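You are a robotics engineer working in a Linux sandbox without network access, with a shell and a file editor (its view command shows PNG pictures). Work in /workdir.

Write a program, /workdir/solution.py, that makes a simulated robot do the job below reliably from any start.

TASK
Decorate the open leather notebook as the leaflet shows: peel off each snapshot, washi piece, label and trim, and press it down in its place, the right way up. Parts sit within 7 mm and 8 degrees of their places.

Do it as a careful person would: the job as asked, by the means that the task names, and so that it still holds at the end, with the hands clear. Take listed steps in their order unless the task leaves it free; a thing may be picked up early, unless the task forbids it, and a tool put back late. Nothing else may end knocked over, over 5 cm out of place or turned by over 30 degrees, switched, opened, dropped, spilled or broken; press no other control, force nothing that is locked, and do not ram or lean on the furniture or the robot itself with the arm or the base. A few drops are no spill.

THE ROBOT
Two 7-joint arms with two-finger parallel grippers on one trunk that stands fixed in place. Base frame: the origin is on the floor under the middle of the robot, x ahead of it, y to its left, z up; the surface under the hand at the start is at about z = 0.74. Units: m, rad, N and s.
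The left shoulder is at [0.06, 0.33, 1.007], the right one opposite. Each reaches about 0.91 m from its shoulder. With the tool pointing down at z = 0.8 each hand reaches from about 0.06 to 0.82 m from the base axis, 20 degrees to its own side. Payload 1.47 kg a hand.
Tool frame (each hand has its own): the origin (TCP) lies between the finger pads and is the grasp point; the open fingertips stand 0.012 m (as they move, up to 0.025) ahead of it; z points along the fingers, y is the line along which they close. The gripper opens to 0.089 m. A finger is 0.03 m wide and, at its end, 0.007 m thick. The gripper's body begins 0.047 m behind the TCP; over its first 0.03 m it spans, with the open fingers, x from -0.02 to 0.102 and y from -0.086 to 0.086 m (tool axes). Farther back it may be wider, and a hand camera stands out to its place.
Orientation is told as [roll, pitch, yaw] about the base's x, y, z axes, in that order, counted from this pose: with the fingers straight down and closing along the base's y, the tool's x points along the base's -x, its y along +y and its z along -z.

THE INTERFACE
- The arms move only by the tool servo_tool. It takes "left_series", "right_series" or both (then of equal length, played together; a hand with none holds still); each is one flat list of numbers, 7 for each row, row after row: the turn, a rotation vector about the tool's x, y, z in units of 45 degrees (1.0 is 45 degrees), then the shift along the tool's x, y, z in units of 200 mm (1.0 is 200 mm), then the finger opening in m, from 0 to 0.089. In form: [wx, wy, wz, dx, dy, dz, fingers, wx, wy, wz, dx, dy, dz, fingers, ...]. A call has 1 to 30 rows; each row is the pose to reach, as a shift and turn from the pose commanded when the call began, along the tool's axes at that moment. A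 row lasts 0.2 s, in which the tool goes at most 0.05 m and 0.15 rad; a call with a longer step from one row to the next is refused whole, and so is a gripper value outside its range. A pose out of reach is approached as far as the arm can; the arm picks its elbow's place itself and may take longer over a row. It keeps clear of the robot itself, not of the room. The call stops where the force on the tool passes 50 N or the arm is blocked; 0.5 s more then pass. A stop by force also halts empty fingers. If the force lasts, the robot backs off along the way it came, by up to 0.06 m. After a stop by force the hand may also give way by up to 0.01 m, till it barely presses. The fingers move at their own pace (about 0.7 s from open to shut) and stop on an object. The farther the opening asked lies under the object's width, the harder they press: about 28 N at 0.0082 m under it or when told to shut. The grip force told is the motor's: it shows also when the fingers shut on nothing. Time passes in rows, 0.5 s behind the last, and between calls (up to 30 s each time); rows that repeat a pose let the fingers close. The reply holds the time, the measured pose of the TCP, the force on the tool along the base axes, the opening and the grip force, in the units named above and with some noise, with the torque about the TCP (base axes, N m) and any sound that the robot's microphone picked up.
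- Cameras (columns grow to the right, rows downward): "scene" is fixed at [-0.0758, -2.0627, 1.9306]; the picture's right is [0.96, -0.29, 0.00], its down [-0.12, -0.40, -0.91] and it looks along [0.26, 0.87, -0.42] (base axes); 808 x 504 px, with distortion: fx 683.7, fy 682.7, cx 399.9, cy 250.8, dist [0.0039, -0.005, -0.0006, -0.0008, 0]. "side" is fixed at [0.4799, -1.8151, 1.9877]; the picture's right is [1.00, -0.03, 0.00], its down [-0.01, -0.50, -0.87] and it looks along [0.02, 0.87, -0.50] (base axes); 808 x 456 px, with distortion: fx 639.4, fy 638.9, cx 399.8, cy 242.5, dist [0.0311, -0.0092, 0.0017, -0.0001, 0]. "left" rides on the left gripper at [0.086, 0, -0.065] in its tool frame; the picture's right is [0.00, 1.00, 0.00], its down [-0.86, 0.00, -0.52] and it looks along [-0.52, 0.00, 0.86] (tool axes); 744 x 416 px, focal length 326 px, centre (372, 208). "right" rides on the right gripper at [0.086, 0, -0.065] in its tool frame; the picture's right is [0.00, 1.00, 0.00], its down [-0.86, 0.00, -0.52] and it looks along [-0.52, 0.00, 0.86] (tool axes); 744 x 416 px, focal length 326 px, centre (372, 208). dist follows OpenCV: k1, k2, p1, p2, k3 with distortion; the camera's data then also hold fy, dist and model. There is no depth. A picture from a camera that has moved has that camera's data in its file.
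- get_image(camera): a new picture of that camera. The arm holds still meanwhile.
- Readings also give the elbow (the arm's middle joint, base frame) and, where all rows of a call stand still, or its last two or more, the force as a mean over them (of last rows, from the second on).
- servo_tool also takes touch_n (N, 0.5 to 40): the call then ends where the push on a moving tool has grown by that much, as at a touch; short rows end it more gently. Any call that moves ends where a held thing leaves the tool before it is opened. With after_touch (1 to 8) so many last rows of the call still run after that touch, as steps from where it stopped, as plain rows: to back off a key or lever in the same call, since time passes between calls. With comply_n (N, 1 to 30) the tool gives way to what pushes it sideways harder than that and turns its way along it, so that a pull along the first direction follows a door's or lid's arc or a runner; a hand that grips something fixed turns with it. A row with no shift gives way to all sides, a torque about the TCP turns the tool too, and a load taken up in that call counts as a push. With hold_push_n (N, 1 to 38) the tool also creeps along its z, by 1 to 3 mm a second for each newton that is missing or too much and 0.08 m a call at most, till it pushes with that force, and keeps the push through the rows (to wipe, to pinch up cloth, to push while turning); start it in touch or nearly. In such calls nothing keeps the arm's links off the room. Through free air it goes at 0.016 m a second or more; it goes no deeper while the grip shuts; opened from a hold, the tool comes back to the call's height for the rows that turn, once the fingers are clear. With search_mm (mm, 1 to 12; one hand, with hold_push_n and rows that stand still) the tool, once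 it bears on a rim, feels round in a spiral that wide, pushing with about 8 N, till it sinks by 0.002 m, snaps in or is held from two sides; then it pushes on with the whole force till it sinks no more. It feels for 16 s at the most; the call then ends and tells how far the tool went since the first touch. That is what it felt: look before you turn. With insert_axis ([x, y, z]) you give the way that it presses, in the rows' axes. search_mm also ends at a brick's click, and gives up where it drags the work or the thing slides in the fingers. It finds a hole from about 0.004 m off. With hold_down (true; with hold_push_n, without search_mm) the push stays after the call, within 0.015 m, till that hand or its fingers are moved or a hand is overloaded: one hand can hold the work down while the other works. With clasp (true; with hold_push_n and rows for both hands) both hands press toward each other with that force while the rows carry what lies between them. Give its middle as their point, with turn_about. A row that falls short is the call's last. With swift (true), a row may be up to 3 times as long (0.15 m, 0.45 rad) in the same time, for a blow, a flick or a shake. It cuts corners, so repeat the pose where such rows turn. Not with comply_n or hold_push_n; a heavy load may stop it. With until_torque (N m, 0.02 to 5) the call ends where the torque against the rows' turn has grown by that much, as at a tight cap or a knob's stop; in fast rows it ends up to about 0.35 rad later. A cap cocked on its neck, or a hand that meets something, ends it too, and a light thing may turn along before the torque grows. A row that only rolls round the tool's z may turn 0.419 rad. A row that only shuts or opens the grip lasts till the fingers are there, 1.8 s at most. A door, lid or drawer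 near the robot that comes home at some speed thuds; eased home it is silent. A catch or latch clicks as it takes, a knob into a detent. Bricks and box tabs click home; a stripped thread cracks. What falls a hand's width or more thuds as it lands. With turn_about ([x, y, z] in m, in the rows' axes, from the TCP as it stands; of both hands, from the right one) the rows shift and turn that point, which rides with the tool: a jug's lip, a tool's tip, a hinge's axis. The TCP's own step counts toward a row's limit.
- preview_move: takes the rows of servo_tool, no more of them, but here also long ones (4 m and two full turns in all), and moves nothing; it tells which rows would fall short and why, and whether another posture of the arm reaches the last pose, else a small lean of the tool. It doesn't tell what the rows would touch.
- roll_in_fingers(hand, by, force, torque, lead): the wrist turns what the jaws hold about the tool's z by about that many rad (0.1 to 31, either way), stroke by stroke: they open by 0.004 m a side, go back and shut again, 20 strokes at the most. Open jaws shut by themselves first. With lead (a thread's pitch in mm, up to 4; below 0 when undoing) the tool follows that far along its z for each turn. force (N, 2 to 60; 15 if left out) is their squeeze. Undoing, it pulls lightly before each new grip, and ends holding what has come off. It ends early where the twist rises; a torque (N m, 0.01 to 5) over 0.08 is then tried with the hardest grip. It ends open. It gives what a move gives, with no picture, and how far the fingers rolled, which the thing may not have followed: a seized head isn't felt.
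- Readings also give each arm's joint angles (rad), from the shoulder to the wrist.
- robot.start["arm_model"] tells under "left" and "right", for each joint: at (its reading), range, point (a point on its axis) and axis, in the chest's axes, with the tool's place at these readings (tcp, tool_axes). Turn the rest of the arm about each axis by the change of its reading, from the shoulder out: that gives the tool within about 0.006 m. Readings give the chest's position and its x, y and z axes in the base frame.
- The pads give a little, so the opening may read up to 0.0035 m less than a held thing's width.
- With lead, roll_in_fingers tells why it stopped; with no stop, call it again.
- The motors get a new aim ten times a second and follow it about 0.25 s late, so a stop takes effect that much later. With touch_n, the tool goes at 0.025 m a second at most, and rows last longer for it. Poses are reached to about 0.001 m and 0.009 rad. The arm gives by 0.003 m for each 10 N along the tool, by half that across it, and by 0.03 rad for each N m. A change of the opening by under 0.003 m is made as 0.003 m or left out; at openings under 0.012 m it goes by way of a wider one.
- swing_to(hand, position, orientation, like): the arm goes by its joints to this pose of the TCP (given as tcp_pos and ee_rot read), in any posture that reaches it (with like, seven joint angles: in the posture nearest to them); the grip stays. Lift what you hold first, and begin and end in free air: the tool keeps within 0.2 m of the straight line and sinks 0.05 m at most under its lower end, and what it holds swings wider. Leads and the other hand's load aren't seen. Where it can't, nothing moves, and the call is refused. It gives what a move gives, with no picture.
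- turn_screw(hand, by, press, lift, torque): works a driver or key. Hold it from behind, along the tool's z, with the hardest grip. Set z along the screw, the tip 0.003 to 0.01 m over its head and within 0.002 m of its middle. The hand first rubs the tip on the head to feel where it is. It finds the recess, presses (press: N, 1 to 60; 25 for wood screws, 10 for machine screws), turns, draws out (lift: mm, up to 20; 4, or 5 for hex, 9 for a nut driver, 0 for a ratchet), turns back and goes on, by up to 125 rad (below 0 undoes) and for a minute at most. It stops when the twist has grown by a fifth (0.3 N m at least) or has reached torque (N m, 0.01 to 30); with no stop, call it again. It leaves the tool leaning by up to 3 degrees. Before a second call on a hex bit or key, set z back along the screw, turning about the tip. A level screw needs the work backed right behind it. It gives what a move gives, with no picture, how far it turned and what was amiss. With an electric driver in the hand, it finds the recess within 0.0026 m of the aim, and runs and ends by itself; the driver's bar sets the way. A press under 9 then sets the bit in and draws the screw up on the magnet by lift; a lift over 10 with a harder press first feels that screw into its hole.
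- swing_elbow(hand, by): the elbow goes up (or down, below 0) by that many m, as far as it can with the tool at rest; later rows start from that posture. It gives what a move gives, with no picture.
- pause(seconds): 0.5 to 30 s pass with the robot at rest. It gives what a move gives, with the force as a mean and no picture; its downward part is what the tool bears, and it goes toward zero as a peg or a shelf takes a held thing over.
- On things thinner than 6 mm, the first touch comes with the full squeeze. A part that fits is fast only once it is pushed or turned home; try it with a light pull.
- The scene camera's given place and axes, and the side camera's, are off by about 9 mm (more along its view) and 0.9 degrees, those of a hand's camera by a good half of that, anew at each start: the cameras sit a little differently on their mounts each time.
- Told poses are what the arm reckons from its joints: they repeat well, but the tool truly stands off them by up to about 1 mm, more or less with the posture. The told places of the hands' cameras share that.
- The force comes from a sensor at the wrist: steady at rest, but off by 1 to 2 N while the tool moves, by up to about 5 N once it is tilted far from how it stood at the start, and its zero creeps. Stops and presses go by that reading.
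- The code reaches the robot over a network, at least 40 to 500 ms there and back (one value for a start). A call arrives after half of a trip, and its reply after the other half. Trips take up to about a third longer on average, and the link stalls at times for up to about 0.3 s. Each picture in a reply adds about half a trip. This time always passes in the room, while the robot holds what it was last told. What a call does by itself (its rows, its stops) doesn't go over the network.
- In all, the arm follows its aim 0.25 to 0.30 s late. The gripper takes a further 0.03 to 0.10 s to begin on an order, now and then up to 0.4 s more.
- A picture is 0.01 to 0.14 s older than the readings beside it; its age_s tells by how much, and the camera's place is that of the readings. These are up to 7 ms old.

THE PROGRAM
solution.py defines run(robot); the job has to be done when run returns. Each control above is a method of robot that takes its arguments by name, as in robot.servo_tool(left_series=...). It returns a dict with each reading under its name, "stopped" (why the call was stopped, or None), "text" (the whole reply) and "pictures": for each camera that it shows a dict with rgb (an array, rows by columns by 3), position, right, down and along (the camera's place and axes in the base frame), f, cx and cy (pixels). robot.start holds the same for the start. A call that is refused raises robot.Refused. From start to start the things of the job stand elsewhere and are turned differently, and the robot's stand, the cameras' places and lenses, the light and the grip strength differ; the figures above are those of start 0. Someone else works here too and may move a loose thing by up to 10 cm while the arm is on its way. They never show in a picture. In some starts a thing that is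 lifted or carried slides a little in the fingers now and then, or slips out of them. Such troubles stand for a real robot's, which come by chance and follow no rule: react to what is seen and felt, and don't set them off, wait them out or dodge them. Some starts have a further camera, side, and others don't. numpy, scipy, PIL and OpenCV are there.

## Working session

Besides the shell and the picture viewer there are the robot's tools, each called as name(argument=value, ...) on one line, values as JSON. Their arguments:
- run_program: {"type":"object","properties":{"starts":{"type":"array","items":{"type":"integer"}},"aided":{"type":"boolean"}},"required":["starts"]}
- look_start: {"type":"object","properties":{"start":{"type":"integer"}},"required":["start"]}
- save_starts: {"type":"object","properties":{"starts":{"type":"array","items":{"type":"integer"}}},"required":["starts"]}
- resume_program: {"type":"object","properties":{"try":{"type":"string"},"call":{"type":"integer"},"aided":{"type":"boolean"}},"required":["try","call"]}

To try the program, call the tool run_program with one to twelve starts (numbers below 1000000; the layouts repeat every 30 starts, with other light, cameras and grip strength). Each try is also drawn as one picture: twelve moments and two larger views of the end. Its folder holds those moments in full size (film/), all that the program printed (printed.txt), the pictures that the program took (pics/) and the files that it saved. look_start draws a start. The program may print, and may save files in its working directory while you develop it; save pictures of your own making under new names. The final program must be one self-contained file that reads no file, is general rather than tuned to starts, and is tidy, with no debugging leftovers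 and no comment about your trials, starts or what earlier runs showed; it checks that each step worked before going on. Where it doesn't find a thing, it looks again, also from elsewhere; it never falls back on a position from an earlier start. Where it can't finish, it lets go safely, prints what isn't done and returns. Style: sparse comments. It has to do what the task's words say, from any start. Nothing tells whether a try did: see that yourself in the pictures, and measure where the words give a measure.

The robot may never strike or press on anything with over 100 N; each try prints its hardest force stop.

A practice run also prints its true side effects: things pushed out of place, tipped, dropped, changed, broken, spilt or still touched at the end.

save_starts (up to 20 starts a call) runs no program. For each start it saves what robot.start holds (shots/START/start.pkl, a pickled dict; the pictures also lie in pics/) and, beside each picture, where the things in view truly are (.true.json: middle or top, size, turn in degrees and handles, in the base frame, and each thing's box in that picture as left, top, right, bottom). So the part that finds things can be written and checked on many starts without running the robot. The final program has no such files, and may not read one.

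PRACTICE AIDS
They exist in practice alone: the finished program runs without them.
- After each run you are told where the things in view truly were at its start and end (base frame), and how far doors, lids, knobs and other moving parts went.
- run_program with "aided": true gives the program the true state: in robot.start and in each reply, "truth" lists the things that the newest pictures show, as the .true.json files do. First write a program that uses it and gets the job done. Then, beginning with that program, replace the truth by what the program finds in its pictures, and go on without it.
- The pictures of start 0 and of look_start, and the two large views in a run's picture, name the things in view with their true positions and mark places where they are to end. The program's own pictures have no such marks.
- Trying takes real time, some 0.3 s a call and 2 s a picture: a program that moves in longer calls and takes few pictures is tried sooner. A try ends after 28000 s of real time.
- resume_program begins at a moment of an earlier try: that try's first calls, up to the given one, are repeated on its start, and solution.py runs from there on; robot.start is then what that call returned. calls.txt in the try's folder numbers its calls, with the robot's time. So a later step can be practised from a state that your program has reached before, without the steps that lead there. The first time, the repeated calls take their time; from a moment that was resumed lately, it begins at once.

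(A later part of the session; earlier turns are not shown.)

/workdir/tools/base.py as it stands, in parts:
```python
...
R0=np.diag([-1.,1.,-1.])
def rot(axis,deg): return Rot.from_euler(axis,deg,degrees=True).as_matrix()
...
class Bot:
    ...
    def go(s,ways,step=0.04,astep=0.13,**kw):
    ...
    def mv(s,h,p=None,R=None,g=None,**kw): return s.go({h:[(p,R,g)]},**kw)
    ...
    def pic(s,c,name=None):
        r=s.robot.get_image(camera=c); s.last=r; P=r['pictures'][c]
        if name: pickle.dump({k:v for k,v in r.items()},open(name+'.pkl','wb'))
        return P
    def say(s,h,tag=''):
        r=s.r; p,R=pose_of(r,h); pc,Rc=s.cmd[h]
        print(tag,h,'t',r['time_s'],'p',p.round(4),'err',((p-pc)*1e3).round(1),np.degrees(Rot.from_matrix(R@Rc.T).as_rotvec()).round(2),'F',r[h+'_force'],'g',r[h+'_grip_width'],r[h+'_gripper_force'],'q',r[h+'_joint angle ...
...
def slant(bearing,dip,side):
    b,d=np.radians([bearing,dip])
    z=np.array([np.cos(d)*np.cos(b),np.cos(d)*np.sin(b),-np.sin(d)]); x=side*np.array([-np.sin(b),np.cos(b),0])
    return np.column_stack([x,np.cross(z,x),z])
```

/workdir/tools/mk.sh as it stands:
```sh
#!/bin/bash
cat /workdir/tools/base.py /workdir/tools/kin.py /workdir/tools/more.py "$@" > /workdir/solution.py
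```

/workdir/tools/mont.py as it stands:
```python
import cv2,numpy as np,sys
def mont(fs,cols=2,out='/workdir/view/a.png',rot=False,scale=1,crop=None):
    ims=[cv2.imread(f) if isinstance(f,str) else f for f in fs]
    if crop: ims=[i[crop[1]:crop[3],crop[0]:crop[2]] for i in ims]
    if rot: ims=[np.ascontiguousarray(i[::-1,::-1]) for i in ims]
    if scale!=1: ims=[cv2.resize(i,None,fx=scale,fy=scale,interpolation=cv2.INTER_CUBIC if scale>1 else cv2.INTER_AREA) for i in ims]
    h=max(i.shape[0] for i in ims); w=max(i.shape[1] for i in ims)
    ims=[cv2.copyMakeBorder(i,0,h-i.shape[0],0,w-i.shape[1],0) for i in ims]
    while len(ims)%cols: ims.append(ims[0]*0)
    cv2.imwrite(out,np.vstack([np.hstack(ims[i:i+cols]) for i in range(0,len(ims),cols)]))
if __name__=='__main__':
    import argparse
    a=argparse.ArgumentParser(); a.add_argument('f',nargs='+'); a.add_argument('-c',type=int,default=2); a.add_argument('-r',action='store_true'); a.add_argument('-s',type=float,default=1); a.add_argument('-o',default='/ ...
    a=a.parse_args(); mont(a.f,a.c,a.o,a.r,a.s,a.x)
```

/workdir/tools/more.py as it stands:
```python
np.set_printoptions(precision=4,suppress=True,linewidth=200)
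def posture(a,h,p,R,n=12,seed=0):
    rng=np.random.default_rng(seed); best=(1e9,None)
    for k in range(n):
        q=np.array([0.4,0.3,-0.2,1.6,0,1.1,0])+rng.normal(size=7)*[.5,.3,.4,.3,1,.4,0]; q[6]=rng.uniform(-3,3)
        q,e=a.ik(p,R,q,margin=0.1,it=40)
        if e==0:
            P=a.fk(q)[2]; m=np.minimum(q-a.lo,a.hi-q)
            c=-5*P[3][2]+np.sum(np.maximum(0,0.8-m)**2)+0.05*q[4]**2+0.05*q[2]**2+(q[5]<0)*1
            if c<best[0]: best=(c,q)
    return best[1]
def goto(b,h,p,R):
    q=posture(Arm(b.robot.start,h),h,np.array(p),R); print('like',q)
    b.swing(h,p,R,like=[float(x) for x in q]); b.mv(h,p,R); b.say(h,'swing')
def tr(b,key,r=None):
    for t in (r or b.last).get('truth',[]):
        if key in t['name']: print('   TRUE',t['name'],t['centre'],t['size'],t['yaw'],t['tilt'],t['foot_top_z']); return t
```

resume_program(try="007_start8", call=27, aided=true)

```text
start 8: the program ran to its end; ended at 47 s after 16 calls; force stops 0; side effects: spread meadow is still touched; picture: runs/008_start8/film.png
truly, at the start (base frame, m): small lake snapshot middle [0.548, 0.297, 0.819], turned -90.0 degrees; small meadow snapshot middle [0.536, 0.192, 0.819], turned -90.0 degrees; small sunset snapshot middle [0.536, -0.192, 0.819], turned -90.0 degrees; small snow snapshot middle [0.546, -0.297, 0.819], turned -90.0 degrees; long beige washi piece middle [0.398, 0.215, 0.787], turned 0.0 degrees; long teal washi piece middle [0.398, 0.165, 0.787], turned 0.0 degrees; long red washi piece middle [0.398, -0.165, 0.787], turned 0.0 degrees; long blue washi piece middle [0.398, -0.215, 0.787], turned 0.0 degrees; yellow caption label middle [0.535, 0.382, 0.819], turned 0.0 degrees; pink caption label middle [0.535, -0.382, 0.819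], turned 0.0 degrees; stick-on wax seal middle [0.387, 0.29, 0.79], turned -90.0 degrees; stick-on gold star middle [0.388, 0.36, 0.79], turned -90.0 degrees; stick-on purple heart middle [0.387, -0.29, 0.79], turned -90.0 degrees; stick-on mint button middle [0.387, -0.36, 0.79], turned -90.0 degrees; sticker project board middle [0.455, 0.0, 0.779], turned -90.0 degrees; open leather notebook middle [0.49, 0.0, 0.75], turned -90.0 degrees
truly, at the end (base frame, m): small lake snapshot middle [0.551, 0.297, 0.819], turned -90.0 degrees; small meadow snapshot middle [0.457, 0.056, 0.762], turned -90.0 degrees; small sunset snapshot middle [0.537, -0.192, 0.819], turned -90.0 degrees; small snow snapshot middle [0.547, -0.297, 0.819], turned -90.0 degrees; long beige washi piece middle [0.4, 0.215, 0.787], turned 0.0 degrees; long teal washi piece middle [0.4, 0.165, 0.787], turned 0.0 degrees; long red washi piece middle [0.399, -0.165, 0.787], turned 0.0 degrees; long blue washi piece middle [0.399, -0.215, 0.787], turned 0.0 degrees; yellow caption label middle [0.538, 0.382, 0.819], turned 0.0 degrees; pink caption label middle [0.535, -0.382, 0.819], turned 0.0 degrees; stick-on wax seal middle [0.39, 0.29, 0.79], turned -90.0 degrees; stick-on gold star middle [0.391, 0.36, 0.79], turned -90.0 degrees; stick-on purple heart middle [0.388, -0.29, 0.79], turned -90.0 degrees; stick-on mint button middle [0.387, -0.36, 0.79], turned -90.0 degrees; sticker project board middle [0.457, 0.0, 0.779], turned -90.0 degrees; open leather notebook middle [0.492, 0.0, 0.75], turned -90.0 degrees
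 right t 33.2 p [ 0.4547 -0.0182  0.8427] err [ 0.7 -0.8 -1. ] [0.12 0.01 0.33] F [0.2, 0.2, -0.6] g 0.0888 0.0 q [0.291, 0.213, 0.209, 2.285, 1.107, 0.648, 1.084] el [0.1639, -0.2869, 1.2831] stop None
above left t 35.6 p [0.4341 0.0553 0.801 ] err [-0.1 -0.1 -0.5] [ 0.11 -0.32 -0.01] F [0.1, 0.1, -0.1] g 0.0005 23.6 q [0.475, 0.19, 0.29, 2.485, -1.848, 0.579, -2.264] el [0.1461, 0.2692, 1.285] stop None
   TRUE small meadow snapshot [0.461, 0.055, 0.775] [0.078, 0.056, 0.0] -90.0 45 [0.755, 0.796]
touch left t 37.4 p [0.4345 0.0553 0.7971] err [ 0.3 -0.1 -0.4] [ 0.   -0.32  0.1 ] F [0.2, 0.1, 0.2] g 0.0005 23.3 q [0.475, 0.202, 0.29, 2.482, -1.861, 0.586, -2.248] el [0.1501, 0.2671, 1.284] stop None
   TRUE small meadow snapshot [0.462, 0.055, 0.772] [0.078, 0.056, 0.0] -90.0 42 [0.753, 0.791]
h0.022 left t 39.4 p [0.4308 0.0558 0.7927] err [0.5 0.4 0. ] [ 0.   -0.32  0.1 ] F [0.4, 0.1, 0.1] g 0.0005 23.5 q [0.48, 0.211, 0.293, 2.489, -1.874, 0.595, -2.227] el [0.1511, 0.2659, 1.2834] stop None
   TRUE small meadow snapshot [0.46, 0.056, 0.77] [0.078, 0.056, 0.0] -90.0 35 [0.753, 0.787]
h0.017 left t 41.2 p [0.4274 0.0556 0.7877] err [-0.1  0.2  0. ] [ 0.11 -0.32  0.1 ] F [0.2, 0.0, 0.0] g 0.0005 24.0 q [0.485, 0.223, 0.297, 2.491, -1.885, 0.607, -2.206] el [0.1541, 0.2629, 1.2821] stop None
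   TRUE small meadow snapshot [0.458, 0.056, 0.767] [0.078, 0.056, 0.0] -90.0 28 [0.753, 0.782]
h0.012 left t 43.0 p [0.426  0.0557 0.7825] err [ 0.3  0.3 -0.2] [ 0.   -0.32  0.1 ] F [0.4, 0.1, 0.2] g 0.0005 23.8 q [0.489, 0.237, 0.297, 2.491, -1.901, 0.616, -2.187] el [0.1571, 0.261, 1.2801] stop None
   TRUE small meadow snapshot [0.457, 0.056, 0.765] [0.078, 0.056, 0.0] -90.0 22 [0.753, 0.777]
h0.009 left t 44.7 p [0.4257 0.055  0.7795] err [ 0.7 -0.4 -0.2] [ 0.11 -0.32  0.1 ] F [0.3, 0.2, 0.2] g 0.0005 23.5 q [0.49, 0.25, 0.298, 2.487, -1.908, 0.623, -2.178] el [0.1589, 0.2589, 1.279] stop None
   TRUE small meadow snapshot [0.457, 0.055, 0.763] [0.078, 0.056, 0.0] -90.0 18 [0.753, 0.774]
h0.007 left t 46.4 p [0.4253 0.0557 0.7769] err [ 0.6  0.3 -0.8] [ 0.   -0.32  0.1 ] F [0.2, 0.1, 0.1] g 0.0005 23.9 q [0.49, 0.255, 0.298, 2.487, -1.916, 0.627, -2.168] el [0.161, 0.259, 1.278] stop None
   TRUE small meadow snapshot [0.457, 0.056, 0.762] [0.078, 0.056, 0.0] -90.0 15 [0.753, 0.771]
   TRUE open leather notebook [0.492, 0.0, 0.75] [0.228, 0.216, 0.006] -90.0 0 [0.747, 0.753]
```

```bash
cd /workdir; ls runs/008_start8/pics/; tail -2 runs/008_start8/calls.txt; python3 tools/mont.py -r -s 2 -x 200 80 560 300 $(ls runs/008_start8/pics/*right.png | tail -6| sed -n '1p;3p;5,6p')
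```

```text
032_left.json
032_left.png
036_right.json
036_right.png
038_right.json
038_right.png
041_right.json
041_right.png
043_right.json
043_right.png
045_right.json
045_right.png
048_right.json
048_right.png
050_right.json
050_right.png
051_left.json
051_left.png
42 46.7 s get_image
43 47.1 s get_image
```

View /workdir/view/a.png

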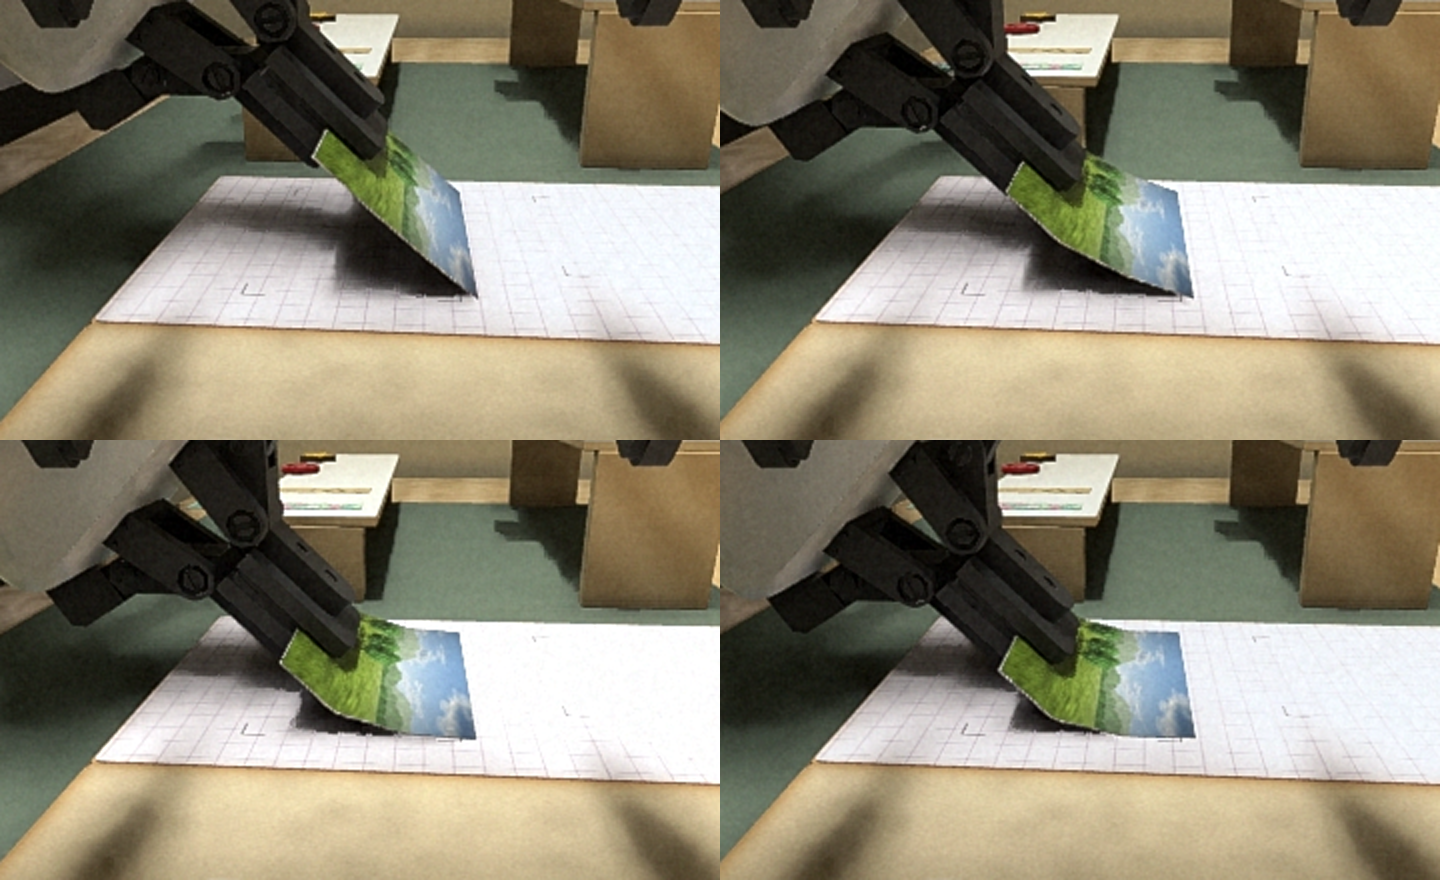

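```bash
cd /workdir; cat > exp/e6.py <<'E'
def run(robot):
    b=Bot(robot); b.g['left']=0.0; N=np.array([0.492,0,0])
    def snap(tag,own=False):
        b.say('left',tag); b.pic('right'); tr(b,'meadow')
        if own: b.pic('left')
    p,R=b.cmd['left']; up=np.array([1,0,1])/2**.5
    p=p+0.005*up
    b.go({'left':[(p,R,0.013),(p,R,0.013)]}); snap('open')
    for d in (0.008,0.016,0.03):
        b.mv('left',p+[-d,0,0],step=0.003); snap('back')
    b.mv('left',p+[-0.035,0,0.03],step=0.01); snap('up')
    tr(b,'notebook')
E
tools/mk.sh exp/e6.py
```

```text
(no output)
```

resume_program(try="008_start8", call=43, aided=true)

```text
start 8: the program ran to its end; ended at 57 s after 10 calls; force stops 0; side effects: spread meadow is still touched; picture: runs/009_start8/film.png
truly, at the start (base frame, m): small lake snapshot middle [0.548, 0.297, 0.819], turned -90.0 degrees; small meadow snapshot middle [0.536, 0.192, 0.819], turned -90.0 degrees; small sunset snapshot middle [0.536, -0.192, 0.819], turned -90.0 degrees; small snow snapshot middle [0.546, -0.297, 0.819], turned -90.0 degrees; long beige washi piece middle [0.398, 0.215, 0.787], turned 0.0 degrees; long teal washi piece middle [0.398, 0.165, 0.787], turned 0.0 degrees; long red washi piece middle [0.398, -0.165, 0.787], turned 0.0 degrees; long blue washi piece middle [0.398, -0.215, 0.787], turned 0.0 degrees; yellow caption label middle [0.535, 0.382, 0.819], turned 0.0 degrees; pink caption label middle [0.535, -0.382, 0.819], turned 0.0 degrees; stick-on wax seal middle [0.387, 0.29, 0.79], turned -90.0 degrees; stick-on gold star middle [0.388, 0.36, 0.79], turned -90.0 degrees; stick-on purple heart middle [0.387, -0.29, 0.79], turned -90.0 degrees; stick-on mint button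 middle [0.387, -0.36, 0.79], turned -90.0 degrees; sticker project board middle [0.455, 0.0, 0.779], turned -90.0 degrees; open leather notebook middle [0.49, 0.0, 0.75], turned -90.0 degrees
truly, at the end (base frame, m): small lake snapshot middle [0.551, 0.297, 0.819], turned -90.0 degrees; small meadow snapshot middle [0.416, 0.056, 0.78], turned -89.0 degrees; small sunset snapshot middle [0.537, -0.192, 0.819], turned -90.0 degrees; small snow snapshot middle [0.547, -0.297, 0.819], turned -90.0 degrees; long beige washi piece middle [0.4, 0.215, 0.787], turned 0.0 degrees; long teal washi piece middle [0.4, 0.165, 0.787], turned 0.0 degrees; long red washi piece middle [0.399, -0.165, 0.787], turned 0.0 degrees; long blue washi piece middle [0.399, -0.215, 0.787], turned 0.0 degrees; yellow caption label middle [0.538, 0.382, 0.819], turned 0.0 degrees; pink caption label middle [0.535, -0.382, 0.819], turned 0.0 degrees; stick-on wax seal middle [0.39, 0.29, 0.79], turned -90.0 degrees; stick-on gold star middle [0.391, 0.36, 0.79], turned -90.0 degrees; stick-on purple heart middle [0.388, -0.29, 0.79], turned -90.0 degrees; stick-on mint button middle [0.387, -0.36, 0.79], turned -90.0 degrees; sticker project board middle [0.457, 0.0, 0.779], turned -90.0 degrees; open leather notebook middle [0.492, 0.0, 0.75], turned -90.0 degrees
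open left t 48.4 p [0.4288 0.0554 0.7812] err [ 0.2 -0.3  0.5] [0. 0. 0.] F [0.1, 0.2, 0.0] g 0.0127 0.0 q [0.485, 0.248, 0.295, 2.482, -1.908, 0.616, -2.185] el [0.1589, 0.2599, 1.2791] stop None
   TRUE small meadow snapshot [0.458, 0.056, 0.762] [0.078, 0.056, 0.0] -89.0 18 [0.753, 0.77]
back left t 50.2 p [0.4205 0.0556 0.7811] err [-0.1 -0.1  0.4] [0.11 0.   0.  ] F [0.1, 0.1, -0.3] g 0.0127 0.0 q [0.494, 0.234, 0.304, 2.501, -1.897, 0.625, -2.176] el [0.1551, 0.2612, 1.28] stop None
   TRUE small meadow snapshot [0.45, 0.056, 0.762] [0.078, 0.056, 0.0] -89.0 17 [0.753, 0.77]
back left t 52.0 p [0.4122 0.0551 0.781 ] err [-0.4 -0.6  0.3] [ 0.   -0.06  0.  ] F [0.4, 0.4, 0.0] g 0.0127 0.2 q [0.504, 0.222, 0.312, 2.52, -1.887, 0.634, -2.168] el [0.151, 0.261, 1.2821] stop None
   TRUE small meadow snapshot [0.442, 0.056, 0.762] [0.078, 0.056, 0.0] -89.0 17 [0.753, 0.77]
back left t 54.2 p [0.3988 0.0557 0.7812] err [0.2 0.  0.5] [0. 0. 0.] F [0.2, 0.1, -0.2] g 0.0127 0.0 q [0.518, 0.201, 0.328, 2.55, -1.866, 0.646, -2.155] el [0.1448, 0.262, 1.284] stop None
   TRUE small meadow snapshot [0.428, 0.056, 0.762] [0.078, 0.056, 0.0] -89.0 17 [0.753, 0.77]
up left t 56.1 p [0.3935 0.0556 0.8107] err [-0.1 -0.1 -0. ] [0. 0. 0.] F [0.3, 0.2, -0.2] g 0.0127 0.0 q [0.517, 0.084, 0.335, 2.587, -1.751, 0.599, -2.267] el [0.1158, 0.2781, 1.2951] stop None
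   TRUE small meadow snapshot [0.416, 0.056, 0.78] [0.078, 0.056, 0.0] -89.0 45 [0.76, 0.801]
   TRUE open leather notebook [0.492, 0.0, 0.75] [0.228, 0.216, 0.006] -90.0 0 [0.747, 0.753]
```

```bash
cd /workdir; cat > exp/e7.py <<'E'
def run(robot):
    b=Bot(robot); b.g['left']=0.0; N=np.array([0.492,0,0])
    def snap(tag):
        b.say('left',tag); b.pic('left'); tr(b,'meadow')
    p,R=b.cmd['left']; up=np.array([1,0,1])/2**.5
    Rr=slant(110,65,-1); tip=np.array([0.474,0.055,0.753])
    print(Rr[:,0])
    pr=tip-0.025*Rr[:,2]
    b.mv('right',b.cmd['right'][0]+[0.03,-0.03,0.12],g=0.0)
    Rr=slant(100,60,1); 
    Rr=Rr@rot('z',-90); print(Rr[:,0])
    if Rr[2,0]<0: Rr=Rr@rot('z',180)
    pr=tip-0.025*Rr[:,2]+[0,0.013,0.008]
    goto(b,'right',pr+[0.02,-0.05,0.12],Rr)
    b.go({'right':[(pr+[0.02,0,0.03],Rr),(pr+[0,0,0.006],Rr)]}); b.say('right'); b.pic('right'); b.pic('left')
    b.mv('right',pr+[0,0,-0.008],step=0.002,touch_n=3); b.say('right','touch'); b.pic('right')
    r=robot.pause(seconds=0.5); print(r['right_force'])
    b.mv('right',b.cmd['right'][0]+[0.01,-0.01,0.02],step=0.01); b.say('right')
    p=p+0.005*up
    b.go({'left':[(p,R,0.013),(p,R,0.013)]}); snap('open')
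    for d in (0.002,0.004,0.008,0.016,0.03):
        b.mv('left',p+[-d,0,0],step=0.002); snap('back')
    b.pic('right')
    tr(b,'notebook')
E
tools/mk.sh exp/e7.py
```

```text
(no output)
```

resume_program(try="008_start8", call=43, aided=true)

```text
start 8: the program ran to its end; ended at 74 s after 23 calls; force stops 0; side effects: spread meadow is still touched; picture: runs/010_start8/film.png
truly, at the start (base frame, m): small lake snapshot middle [0.548, 0.297, 0.819], turned -90.0 degrees; small meadow snapshot middle [0.536, 0.192, 0.819], turned -90.0 degrees; small sunset snapshot middle [0.536, -0.192, 0.819], turned -90.0 degrees; small snow snapshot middle [0.546, -0.297, 0.819], turned -90.0 degrees; long beige washi piece middle [0.398, 0.215, 0.787], turned 0.0 degrees; long teal washi piece middle [0.398, 0.165, 0.787], turned 0.0 degrees; long red washi piece middle [0.398, -0.165, 0.787], turned 0.0 degrees; long blue washi piece middle [0.398, -0.215, 0.787], turned 0.0 degrees; yellow caption label middle [0.535, 0.382, 0.819], turned 0.0 degrees; pink caption label middle [0.535, -0.382, 0.819], turned 0.0 degrees; stick-on wax seal middle [0.387, 0.29, 0.79], turned -90.0 degrees; stick-on gold star middle [0.388, 0.36, 0.79], turned -90.0 degrees; stick-on purple heart middle [0.387, -0.29, 0.79], turned -90.0 degrees; stick-on mint button middle [0.387, -0.36, 0.79], turned -90.0 degrees; sticker project board middle [0.455, 0.0, 0.779], turned -90.0 degrees; open leather notebook middle [0.49, 0.0, 0.75], turned -90.0 degrees
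truly, at the end (base frame, m): small lake snapshot middle [0.551, 0.297, 0.819], turned -90.0 degrees; small meadow snapshot middle [0.429, 0.055, 0.762], turned -92.0 degrees; small sunset snapshot middle [0.537, -0.192, 0.819], turned -90.0 degrees; small snow snapshot middle [0.547, -0.297, 0.819], turned -90.0 degrees; long beige washi piece middle [0.4, 0.215, 0.787], turned 0.0 degrees; long teal washi piece middle [0.4, 0.165, 0.787], turned 0.0 degrees; long red washi piece middle [0.399, -0.165, 0.787], turned 0.0 degrees; long blue washi piece middle [0.399, -0.215, 0.787], turned 0.0 degrees; yellow caption label middle [0.538, 0.382, 0.819], turned 0.0 degrees; pink caption label middle [0.535, -0.382, 0.819], turned 0.0 degrees; stick-on wax seal middle [0.39, 0.29, 0.79], turned -90.0 degrees; stick-on gold star middle [0.391, 0.36, 0.79], turned -90.0 degrees; stick-on purple heart middle [0.388, -0.29, 0.79], turned -90.0 degrees; stick-on mint button middle [0.387, -0.36, 0.79], turned -90.0 degrees; sticker project board middle [0.457, 0.0, 0.779], turned -90.0 degrees; open leather notebook middle [0.492, 0.0, 0.75], turned -90.0 degrees
 [0.387, 0.501, 0.276, 2.028, 0.747, 0.513, -1.766] el [0.226, -0.247, 1.2398] stop None
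touch right t 58.8 p [0.4763 0.0554 0.7819] err [0. 0. 0.] [0. 0. 0.] F [0.0, 0.2, -0.2] g 0.0 22.3 q [0.384, 0.52, 0.279, 2.025, 0.752, 0.499, -1.777] el [0.2301, -0.2458, 1.2361] stop stopped in row 6 (right hand): the force on the tool changed by as much as was asked; the commanded pose now lies on the row's line, as far along as the tool got
[0.0, 0.0, -0.5]
 right t 62.0 p [0.4861 0.0456 0.8021] err [-0.2  0.2  0.2] [0. 0. 0.] F [0.1, 0.1, -0.4] g 0.0 22.3 q [0.368, 0.478, 0.262, 2.016, 0.723, 0.555, -1.756] el [0.2232, -0.2529, 1.2438] stop None
open left t 63.2 p [0.4289 0.0552 0.7813] err [ 0.3 -0.5  0.6] [0. 0. 0.] F [0.2, 0.0, -0.3] g 0.0127 0.0 q [0.485, 0.246, 0.295, 2.482, -1.906, 0.616, -2.187] el [0.1588, 0.2603, 1.2792] stop None
   TRUE small meadow snapshot [0.458, 0.055, 0.762] [0.078, 0.056, 0.0] -90.0 18 [0.753, 0.77]
back left t 64.8 p [0.4269 0.0555 0.7813] err [ 0.3 -0.2  0.6] [0. 0. 0.] F [0.3, 0.0, -0.2] g 0.0127 0.0 q [0.487, 0.243, 0.297, 2.487, -1.904, 0.618, -2.183] el [0.1579, 0.261, 1.2788] stop None
   TRUE small meadow snapshot [0.456, 0.055, 0.762] [0.078, 0.056, 0.0] -90.0 18 [0.753, 0.77]
back left t 66.5 p [0.4244 0.0558 0.7814] err [-0.2  0.1  0.7] [0. 0. 0.] F [0.4, 0.2, -0.2] g 0.0127 0.1 q [0.49, 0.239, 0.298, 2.492, -1.902, 0.62, -2.18] el [0.157, 0.2609, 1.2799] stop None
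   TRUE small meadow snapshot [0.454, 0.055, 0.762] [0.078, 0.056, 0.0] -91.0 18 [0.753, 0.77]
back left t 68.2 p [0.4204 0.0555 0.7811] err [-0.2 -0.2  0.4] [0.11 0.   0.  ] F [0.3, 0.1, -0.1] g 0.0127 0.1 q [0.494, 0.236, 0.304, 2.501, -1.897, 0.625, -2.176] el [0.1549, 0.2612, 1.2801] stop None
   TRUE small meadow snapshot [0.45, 0.055, 0.762] [0.078, 0.056, 0.0] -91.0 17 [0.753, 0.77]
back left t 70.5 p [0.4121 0.0551 0.7811] err [-0.5 -0.6  0.4] [ 0.   -0.11  0.  ] F [0.1, 0.3, 0.1] g 0.0127 0.1 q [0.504, 0.222, 0.312, 2.519, -1.885, 0.634, -2.168] el [0.151, 0.261, 1.2819] stop None
   TRUE small meadow snapshot [0.442, 0.054, 0.762] [0.078, 0.056, 0.0] -91.0 17 [0.753, 0.77]
back left t 73.1 p [0.399  0.0559 0.7813] err [0.4 0.2 0.6] [0. 0. 0.] F [0.4, 0.2, -0.1] g 0.0127 0.0 q [0.518, 0.201, 0.328, 2.55, -1.866, 0.644, -2.155] el [0.144, 0.2622, 1.2838] stop None
   TRUE small meadow snapshot [0.429, 0.055, 0.762] [0.078, 0.056, 0.0] -92.0 18 [0.753, 0.77]
   TRUE open leather notebook [0.492, 0.0, 0.75] [0.228, 0.216, 0.006] -90.0 0 [0.747, 0.753]
```

```bash
cd /workdir; head -7 runs/010_start8/printed.txt; cat runs/010_start8/calls.txt | sed -n '43,54p'; python3 tools/mont.py -r $(ls runs/010_start8/pics/*right.png | head -2) $(ls runs/010_start8/pics/*left.png | sed -n '2,3p')
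```

```text
[ 0.9397  0.342  -0.    ]
[ 0.1504 -0.8529 -0.5   ]
like [ 0.3547  0.2458  0.1591  2.0182  0.6502  0.8104 -1.6798]
swing right t 54.4 p [0.4967 0.0057 0.9035] err [0.5 0.  0.8] [ 0.08  0.01 -0.21] F [0.0, -0.3, -0.3] g 0.0 22.8 q [0.333, 0.246, 0.182, 2.018, 0.644, 0.808, -1.674] el [0.172, -0.2808, 1.279] stop None
 right t 56.0 p [0.4763 0.055  0.7895] err [ 0.1 -0.7  0.8] [ 0.08  0.01 -0.1 ] F [0.4, 0.2, -0.2] g 0.0 22.6 q [0.387, 0.501, 0.276, 2.028, 0.747, 0.513, -1.766] el [0.226, -0.247, 1.2398] stop None
touch right t 58.8 p [0.4763 0.0554 0.7819] err [0. 0. 0.] [0. 0. 0.] F [0.0, 0.2, -0.2] g 0.0 22.3 q [0.384, 0.52, 0.279, 2.025, 0.752, 0.499, -1.777] el [0.2301, -0.2458, 1.2361] stop stopped in row 6 (right hand): the force on the tool changed by as much as was asked; the commanded pose now lies on the row's line, as far along as the tool got
[0.0, 0.0, -0.5]
43 47.1 s get_image
44 49.0 s servo_tool
45 53.4 s swing_to
46 54.4 s servo_tool
47 56.0 s servo_tool
48 56.2 s get_image
49 56.6 s get_image
50 58.8 s servo_tool
51 59.0 s get_image
52 60.5 s pause
53 62.0 s servo_tool
54 63.2 s servo_tool
```

View /workdir/view/a.png

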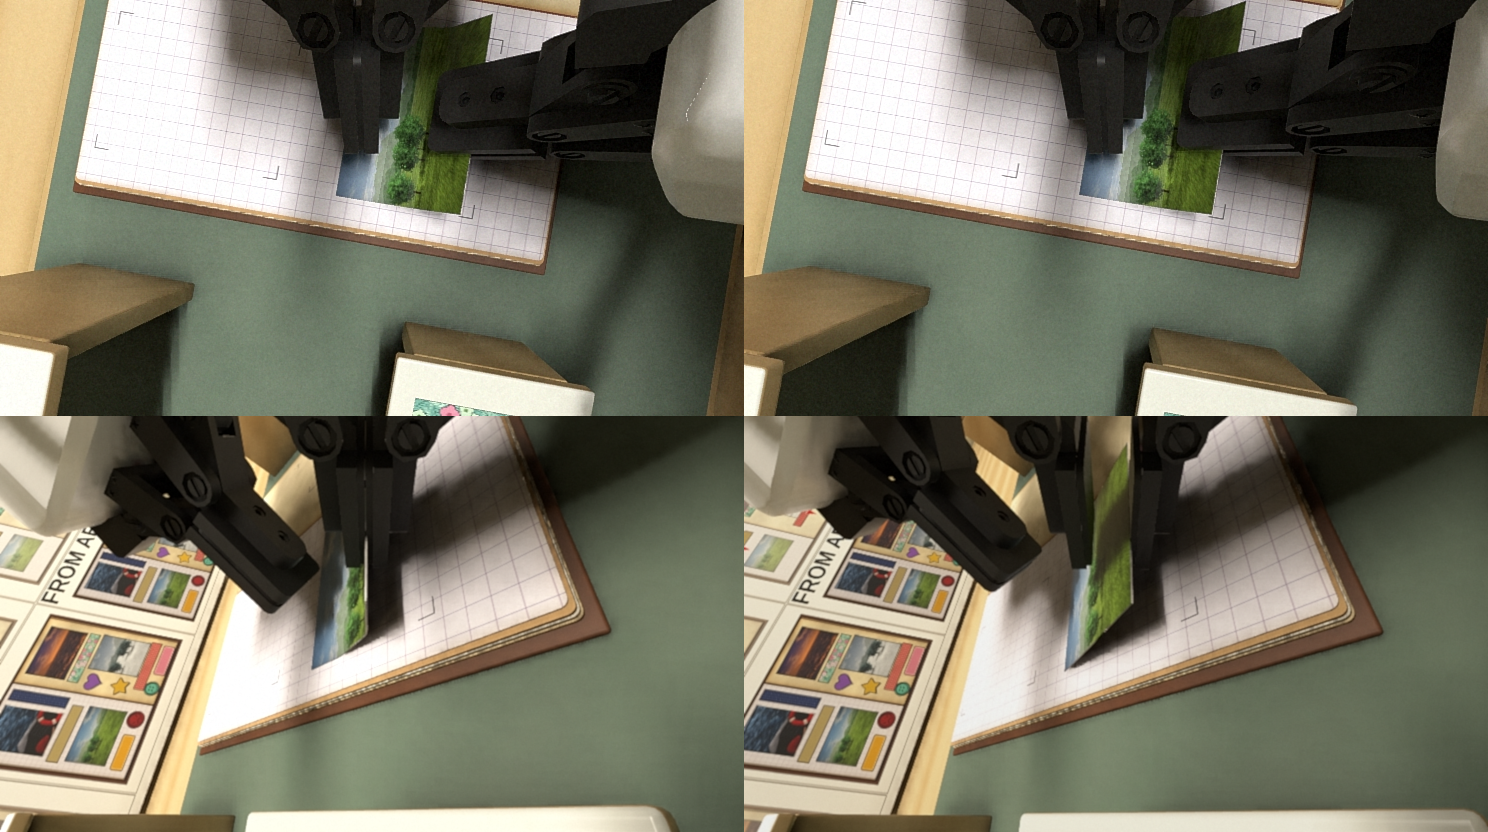

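```bash
cd /workdir; cat > exp/e8.py <<'E'
def run(robot):
    b=Bot(robot); b.g['left']=0.0; N=np.array([0.492,0,0])
    def snap(tag):
        print(tag,b.r['left_tcp_pos'],b.r['left_force']); b.pic('left'); tr(b,'meadow')
    p,R=b.cmd['left']; up=np.array([1,0,1])/2**.5
    pr,Rr=b.cmd['right']
    for d in (0.001,0.002,0.003):
        b.go({'right':[(pr-[0,0,d],Rr)]*4}); print(d,b.r['right_tcp_pos'],b.r['right_force'])
    b.mv('right',pr+[0.01,-0.01,0.02],step=0.01)
    p=p+0.005*up
    b.go({'left':[(p,R,0.013),(p,R,0.013)]}); snap('open')
    for d in (0.002,0.004,0.006,0.008,0.016,0.03):
        b.go({'left':[(p+[-d,0,0],R)]*3},step=0.002); snap('back')
    b.pic('right')
    tr(b,'notebook')
E
tools/mk.sh exp/e8.py
```

```text
(no output)
```

resume_program(try="010_start8", call=50, aided=true)

```text
start 8: the program ran to its end; ended at 81 s after 19 calls; force stops 0; side effects: spread meadow is still touched; picture: runs/011_start8/film.png
truly, at the start (base frame, m): small lake snapshot middle [0.548, 0.297, 0.819], turned -90.0 degrees; small meadow snapshot middle [0.536, 0.192, 0.819], turned -90.0 degrees; small sunset snapshot middle [0.536, -0.192, 0.819], turned -90.0 degrees; small snow snapshot middle [0.546, -0.297, 0.819], turned -90.0 degrees; long beige washi piece middle [0.398, 0.215, 0.787], turned 0.0 degrees; long teal washi piece middle [0.398, 0.165, 0.787], turned 0.0 degrees; long red washi piece middle [0.398, -0.165, 0.787], turned 0.0 degrees; long blue washi piece middle [0.398, -0.215, 0.787], turned 0.0 degrees; yellow caption label middle [0.535, 0.382, 0.819], turned 0.0 degrees; pink caption label middle [0.535, -0.382, 0.819], turned 0.0 degrees; stick-on wax seal middle [0.387, 0.29, 0.79], turned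 -90.0 degrees; stick-on gold star middle [0.388, 0.36, 0.79], turned -90.0 degrees; stick-on purple heart middle [0.387, -0.29, 0.79], turned -90.0 degrees; stick-on mint button middle [0.387, -0.36, 0.79], turned -90.0 degrees; sticker project board middle [0.455, 0.0, 0.779], turned -90.0 degrees; open leather notebook middle [0.49, 0.0, 0.75], turned -90.0 degrees
truly, at the end (base frame, m): small lake snapshot middle [0.551, 0.297, 0.819], turned -90.0 degrees; small meadow snapshot middle [0.428, 0.055, 0.761], turned -91.0 degrees; small sunset snapshot middle [0.537, -0.192, 0.819], turned -90.0 degrees; small snow snapshot middle [0.547, -0.297, 0.819], turned -90.0 degrees; long beige washi piece middle [0.4, 0.215, 0.787], turned 0.0 degrees; long teal washi piece middle [0.4, 0.165, 0.787], turned 0.0 degrees; long red washi piece middle [0.399, -0.165, 0.787], turned 0.0 degrees; long blue washi piece middle [0.399, -0.215, 0.787], turned 0.0 degrees; yellow caption label middle [0.538, 0.382, 0.819], turned 0.0 degrees; pink caption label middle [0.535, -0.382, 0.819], turned 0.0 degrees; stick-on wax seal middle [0.39, 0.29, 0.79], turned -90.0 degrees; stick-on gold star middle [0.391, 0.36, 0.79], turned -90.0 degrees; stick-on purple heart middle [0.388, -0.29, 0.79], turned -90.0 degrees; stick-on mint button middle [0.387, -0.36, 0.79], turned -90.0 degrees; sticker project board middle [0.457, 0.0, 0.779], turned -90.0 degrees; open leather notebook middle [0.492, 0.0, 0.75], turned -90.0 degrees
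0.001 [0.4764, 0.0552, 0.782] [-0.7, 0.2, 2.3]
0.002 [0.4765, 0.0552, 0.7819] [-1.4, -0.5, 4.3]
0.003 [0.4764, 0.0552, 0.7819] [-0.7, -1.1, 5.6]
open [0.4288, 0.0557, 0.7811] [0.1, 0.2, 0.0]
   TRUE small meadow snapshot [0.458, 0.055, 0.762] [0.078, 0.056, 0.0] -90.0 18 [0.753, 0.77]
back [0.4269, 0.0558, 0.7812] [0.1, 0.2, -0.1]
   TRUE small meadow snapshot [0.456, 0.055, 0.762] [0.078, 0.056, 0.0] -90.0 17 [0.753, 0.77]
back [0.4248, 0.0559, 0.781] [0.2, 0.1, 0.0]
   TRUE small meadow snapshot [0.454, 0.056, 0.762] [0.078, 0.056, 0.0] -90.0 17 [0.753, 0.77]
back [0.4223, 0.0554, 0.7811] [0.2, 0.2, -0.1]
   TRUE small meadow snapshot [0.452, 0.055, 0.761] [0.078, 0.056, 0.0] -90.0 17 [0.753, 0.77]
back [0.4201, 0.0558, 0.7809] [0.3, 0.2, -0.2]
   TRUE small meadow snapshot [0.45, 0.055, 0.761] [0.078, 0.056, 0.0] -90.0 17 [0.753, 0.77]
back [0.413, 0.0552, 0.7806] [0.3, 0.2, 0.0]
   TRUE small meadow snapshot [0.442, 0.055, 0.761] [0.078, 0.056, 0.0] -90.0 17 [0.753, 0.77]
back [0.3987, 0.0552, 0.7808] [0.3, 0.2, -0.2]
   TRUE small meadow snapshot [0.428, 0.055, 0.761] [0.078, 0.056, 0.0] -91.0 17 [0.753, 0.77]
   TRUE open leather notebook [0.492, 0.0, 0.75] [0.228, 0.216, 0.006] -90.0 0 [0.747, 0.753]
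```

```bash
cd /workdir; cat > exp/e9.py <<'E'
def run(robot):
    b=Bot(robot); b.g['left']=0.0; N=np.array([0.492,0,0])
    def snap(tag):
        print(tag,b.r['left_tcp_pos'],b.r['left_force'],b.r['right_force']); b.pic('left'); tr(b,'meadow')
    p,R=b.cmd['left']; up=np.array([1,0,1])/2**.5
    pr,Rr=b.cmd['right']
    for d in (0.003,):
        b.go({'right':[(pr-[0,0,d],Rr)]*4}); print(d,b.r['right_tcp_pos'],b.r['right_force'])
    p=p+0.005*up
    b.go({'left':[(p,R,0.013),(p,R,0.013)]}); snap('open')
    for d in (0.002,0.004,0.006,0.008,0.012,0.016,0.03):
        b.go({'left':[(p+[-d,0,0],R)]*3},step=0.002); snap('back')
    b.pic('right')
    b.mv('right',pr+[0.0,-0.01,0.02],step=0.01); snap('off'); b.pic('right')
    tr(b,'notebook')
E
tools/mk.sh exp/e9.py
```

```text
(no output)
```

resume_program(try="010_start8", call=50, aided=true)

```text
start 8: the program ran to its end; ended at 80 s after 21 calls; force stops 0; side effects: none; picture: runs/012_start8/film.png
truly, at the start (base frame, m): small lake snapshot middle [0.548, 0.297, 0.819], turned -90.0 degrees; small meadow snapshot middle [0.536, 0.192, 0.819], turned -90.0 degrees; small sunset snapshot middle [0.536, -0.192, 0.819], turned -90.0 degrees; small snow snapshot middle [0.546, -0.297, 0.819], turned -90.0 degrees; long beige washi piece middle [0.398, 0.215, 0.787], turned 0.0 degrees; long teal washi piece middle [0.398, 0.165, 0.787], turned 0.0 degrees; long red washi piece middle [0.398, -0.165, 0.787], turned 0.0 degrees; long blue washi piece middle [0.398, -0.215, 0.787], turned 0.0 degrees; yellow caption label middle [0.535, 0.382, 0.819], turned 0.0 degrees; pink caption label middle [0.535, -0.382, 0.819], turned 0.0 degrees; stick-on wax seal middle [0.387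, 0.29, 0.79], turned -90.0 degrees; stick-on gold star middle [0.388, 0.36, 0.79], turned -90.0 degrees; stick-on purple heart middle [0.387, -0.29, 0.79], turned -90.0 degrees; stick-on mint button middle [0.387, -0.36, 0.79], turned -90.0 degrees; sticker project board middle [0.455, 0.0, 0.779], turned -90.0 degrees; open leather notebook middle [0.49, 0.0, 0.75], turned -90.0 degrees
truly, at the end (base frame, m): small lake snapshot middle [0.551, 0.297, 0.819], turned -90.0 degrees; small meadow snapshot middle [0.454, 0.056, 0.753], turned -89.0 degrees; small sunset snapshot middle [0.537, -0.192, 0.819], turned -90.0 degrees; small snow snapshot middle [0.547, -0.297, 0.819], turned -90.0 degrees; long beige washi piece middle [0.4, 0.215, 0.787], turned 0.0 degrees; long teal washi piece middle [0.4, 0.165, 0.787], turned 0.0 degrees; long red washi piece middle [0.399, -0.165, 0.787], turned 0.0 degrees; long blue washi piece middle [0.399, -0.215, 0.787], turned 0.0 degrees; yellow caption label middle [0.538, 0.382, 0.819], turned 0.0 degrees; pink caption label middle [0.535, -0.382, 0.819], turned 0.0 degrees; stick-on wax seal middle [0.39, 0.29, 0.79], turned -90.0 degrees; stick-on gold star middle [0.391, 0.36, 0.79], turned -90.0 degrees; stick-on purple heart middle [0.388, -0.29, 0.79], turned -90.0 degrees; stick-on mint button middle [0.388, -0.36, 0.79], turned -90.0 degrees; sticker project board middle [0.457, 0.0, 0.779], turned -90.0 degrees; open leather notebook middle [0.492, 0.0, 0.75], turned -90.0 degrees
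0.003 [0.4765, 0.0553, 0.7819] [-2.2, -1.3, 5.2]
open [0.4282, 0.0554, 0.7805] [0.0, 0.1, -0.1] [-1.5, -1.2, 4.8]
   TRUE small meadow snapshot [0.456, 0.056, 0.762] [0.078, 0.056, 0.0] -89.0 21 [0.753, 0.771]
back [0.4262, 0.0554, 0.7806] [0.2, 0.1, -0.3] [-0.6, -1.1, 4.3]
   TRUE small meadow snapshot [0.456, 0.056, 0.761] [0.078, 0.056, 0.0] -89.0 20 [0.753, 0.769]
back [0.4241, 0.0559, 0.7806] [0.0, 0.1, -0.2] [-0.7, -1.1, 4.5]
   TRUE small meadow snapshot [0.455, 0.056, 0.76] [0.078, 0.056, 0.0] -89.0 18 [0.753, 0.768]
back [0.423, 0.0552, 0.7807] [0.0, 0.0, -0.3] [-0.2, -0.9, 4.3]
   TRUE small meadow snapshot [0.455, 0.056, 0.76] [0.078, 0.056, 0.0] -89.0 16 [0.753, 0.767]
back [0.4206, 0.0556, 0.7807] [0.1, 0.1, -0.2] [-0.2, -0.9, 4.3]
   TRUE small meadow snapshot [0.455, 0.056, 0.759] [0.078, 0.056, 0.0] -89.0 14 [0.753, 0.765]
back [0.4169, 0.0552, 0.7804] [0.2, 0.0, -0.1] [-0.5, -0.6, 4.5]
   TRUE small meadow snapshot [0.455, 0.056, 0.758] [0.078, 0.056, 0.0] -89.0 10 [0.753, 0.762]
back [0.4128, 0.0556, 0.7805] [0.4, 0.1, -0.2] [-0.4, -0.8, 4.2]
   TRUE small meadow snapshot [0.454, 0.056, 0.757] [0.078, 0.056, 0.0] -89.0 10 [0.753, 0.76]
back [0.3985, 0.0558, 0.7808] [0.2, 0.2, 0.0] [-0.3, -0.5, 4.2]
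   TRUE small meadow snapshot [0.454, 0.056, 0.756] [0.078, 0.056, 0.0] -89.0 10 [0.753, 0.76]
off [0.3986, 0.0558, 0.7807] [0.3, 0.2, -0.1] [0.2, -0.1, -0.3]
   TRUE small meadow snapshot [0.454, 0.056, 0.753] [0.078, 0.056, 0.0] -89.0 0 [0.753, 0.754]
   TRUE open leather notebook [0.492, 0.0, 0.75] [0.228, 0.216, 0.006] -90.0 0 [0.747, 0.753]
```

```bash
cd /workdir; cat > exp/e10.py <<'E'
def run(robot):
    b=Bot(robot); b.g['left']=0.0; N=np.array([0.492,0,0])
    def snap(tag):
        print(tag,b.r['left_tcp_pos'],b.r['left_force'],b.r['right_force']); b.pic('left'); tr(b,'meadow')
    p,R=b.cmd['left']
    b.mv('right',b.cmd['right'][0]+[0.03,-0.03,0.12],g=0.0)
    Rr=rot('z',90)@R0
    Rr=rot('y',5)@Rr
    pr=np.array([0.474,0.055,0.753])-0.025*Rr[:,2]
    goto(b,'right',pr+[0.04,-0.05,0.12],Rr)
    b.go({'right':[(pr+[0.02,0,0.03],Rr),(pr+[0,0,0.004],Rr)]}); b.say('right'); b.pic('right'); b.pic('left')
    for F in (3,6,10,16,25):
        b.mv('right',pr+[0,0,0.002],Rr)
        b.go({'right':[(None,None)]*8},hold_push_n=F); print(F,b.r['right_tcp_pos'],b.r['right_force'],b.r['time_s'],b.r['stopped']); snap('pressed')
        b.mv('right',pr+[0.003,0,0.008],Rr)
        for d in (0.002,0.004):
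            b.go({'left':[(p+[-d,0,0],R)]*3}); print('  pull',d,b.r['left_tcp_pos'],b.r['left_force'])
        snap('pulled')
        b.mv('left',p,R)
E
tools/mk.sh exp/e10.py
```

```text
(no output)
```

resume_program(try="008_start8", call=43, aided=true)

```text
start 8: the program ran to its end; ended at 100 s after 46 calls; force stops 0; side effects: spread meadow is still touched; picture: runs/013_start8/film.png
truly, at the start (base frame, m): small lake snapshot middle [0.548, 0.297, 0.819], turned -90.0 degrees; small meadow snapshot middle [0.536, 0.192, 0.819], turned -90.0 degrees; small sunset snapshot middle [0.536, -0.192, 0.819], turned -90.0 degrees; small snow snapshot middle [0.546, -0.297, 0.819], turned -90.0 degrees; long beige washi piece middle [0.398, 0.215, 0.787], turned 0.0 degrees; long teal washi piece middle [0.398, 0.165, 0.787], turned 0.0 degrees; long red washi piece middle [0.398, -0.165, 0.787], turned 0.0 degrees; long blue washi piece middle [0.398, -0.215, 0.787], turned 0.0 degrees; yellow caption label middle [0.535, 0.382, 0.819], turned 0.0 degrees; pink caption label middle [0.535, -0.382, 0.819], turned 0.0 degrees; stick-on wax seal middle [0.387, 0.29, 0.79], turned -90.0 degrees; stick-on gold star middle [0.388, 0.36, 0.79], turned -90.0 degrees; stick-on purple heart middle [0.387, -0.29, 0.79], turned -90.0 degrees; stick-on mint button middle [0.387, -0.36, 0.79], turned -90.0 degrees; sticker project board middle [0.455, 0.0, 0.779], turned -90.0 degrees; open leather notebook middle [0.49, 0.0, 0.75], turned -90.0 degrees
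truly, at the end (base frame, m): small lake snapshot middle [0.551, 0.297, 0.819], turned -90.0 degrees; small meadow snapshot middle [0.455, 0.055, 0.762], turned -89.0 degrees; small sunset snapshot middle [0.537, -0.192, 0.819], turned -90.0 degrees; small snow snapshot middle [0.547, -0.297, 0.819], turned -90.0 degrees; long beige washi piece middle [0.4, 0.215, 0.787], turned 0.0 degrees; long teal washi piece middle [0.4, 0.165, 0.787], turned 0.0 degrees; long red washi piece middle [0.399, -0.165, 0.787], turned 0.0 degrees; long blue washi piece middle [0.399, -0.215, 0.787], turned 0.0 degrees; yellow caption label middle [0.538, 0.382, 0.819], turned 0.0 degrees; pink caption label middle [0.535, -0.382, 0.819], turned 0.0 degrees; stick-on wax seal middle [0.39, 0.29, 0.79], turned -90.0 degrees; stick-on gold star middle [0.391, 0.36, 0.79], turned -90.0 degrees; stick-on purple heart middle [0.388, -0.29, 0.79], turned -90.0 degrees; stick-on mint button middle [0.388, -0.36, 0.79], turned -90.0 degrees; sticker project board middle [0.457, 0.0, 0.779], turned -90.0 degrees; open leather notebook middle [0.492, 0.001, 0.75], turned -90.0 degrees
, 2.251] el [0.2169, -0.1906, 1.218] stop None
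3 [0.4768, 0.056, 0.7781] [3.2, -0.3, 2.4] 57.5 None
pressed [0.4239, 0.056, 0.7763] [-2.7, 0.3, -1.8] [3.2, -0.3, 2.4]
   TRUE small meadow snapshot [0.456, 0.056, 0.762] [0.078, 0.056, 0.0] -90.0 12 [0.753, 0.77]
  pull 0.002 [0.4231, 0.0558, 0.7777] [0.4, 0.0, 0.0]
  pull 0.004 [0.4209, 0.0557, 0.7778] [0.2, 0.2, 0.0]
pulled [0.4209, 0.0557, 0.7778] [0.2, 0.2, 0.0] [0.1, 0.3, 0.0]
   TRUE small meadow snapshot [0.452, 0.056, 0.762] [0.078, 0.056, 0.0] -90.0 16 [0.753, 0.772]
6 [0.4768, 0.055, 0.7778] [2.3, -0.3, 6.4] 66.8 None
pressed [0.4235, 0.0561, 0.7759] [-3.2, 0.3, -2.2] [2.3, -0.3, 6.4]
   TRUE small meadow snapshot [0.455, 0.056, 0.762] [0.078, 0.056, 0.0] -90.0 11 [0.753, 0.77]
  pull 0.002 [0.4229, 0.0551, 0.7775] [0.3, 0.2, 0.0]
  pull 0.004 [0.421, 0.0552, 0.7774] [0.2, 0.3, -0.1]
pulled [0.421, 0.0552, 0.7774] [0.2, 0.3, -0.1] [0.1, 0.3, -0.6]
   TRUE small meadow snapshot [0.453, 0.055, 0.762] [0.078, 0.056, 0.0] -90.0 15 [0.753, 0.772]
10 [0.4765, 0.0549, 0.7775] [2.3, -1.8, 10.6] 75.8 None
pressed [0.4231, 0.0565, 0.7759] [-4.0, -0.1, -3.0] [2.3, -1.8, 10.6]
   TRUE small meadow snapshot [0.455, 0.057, 0.761] [0.078, 0.056, 0.0] -90.0 10 [0.753, 0.77]
  pull 0.002 [0.4228, 0.0563, 0.7779] [-1.6, 0.5, -0.7]
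  pull 0.004 [0.4212, 0.0554, 0.7772] [0.1, 0.2, 0.1]
pulled [0.4212, 0.0554, 0.7772] [0.1, 0.2, 0.1] [0.2, 0.2, -0.3]
   TRUE small meadow snapshot [0.453, 0.055, 0.762] [0.078, 0.056, 0.0] -90.0 14 [0.753, 0.771]
16 [0.4772, 0.0563, 0.7777] [-1.7, -4.8, 17.0] 84.9 None
pressed [0.424, 0.0562, 0.7761] [-2.8, 1.0, -3.1] [-1.7, -4.8, 17.0]
   TRUE small meadow snapshot [0.456, 0.056, 0.762] [0.078, 0.056, 0.0] -90.0 11 [0.753, 0.77]
  pull 0.002 [0.424, 0.0558, 0.7777] [1.0, 0.1, -0.3]
  pull 0.004 [0.4228, 0.0561, 0.7778] [4.0, 0.5, -0.9]
pulled [0.4228, 0.0561, 0.7778] [4.0, 0.5, -0.9] [-1.2, -0.8, 5.1]
   TRUE small meadow snapshot [0.455, 0.056, 0.762] [0.078, 0.056, 0.0] -89.0 14 [0.753, 0.772]
25 [0.4766, 0.0543, 0.7772] [-4.7, -8.0, 24.8] 94.2 None
pressed [0.4234, 0.0552, 0.7776] [-2.4, -0.5, -2.0] [-4.7, -8.0, 24.8]
   TRUE small meadow snapshot [0.455, 0.055, 0.762] [0.078, 0.056, 0.0] -90.0 17 [0.753, 0.772]
  pull 0.002 [0.424, 0.0554, 0.7777] [3.0, -0.1, -0.9]
  pull 0.004 [0.4237, 0.0557, 0.7774] [6.0, -0.5, -1.9]
pulled [0.4237, 0.0557, 0.7774] [6.0, -0.5, -1.9] [-2.4, -2.7, 11.2]
   TRUE small meadow snapshot [0.455, 0.055, 0.762] [0.078, 0.056, 0.0] -89.0 14 [0.753, 0.771]
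```

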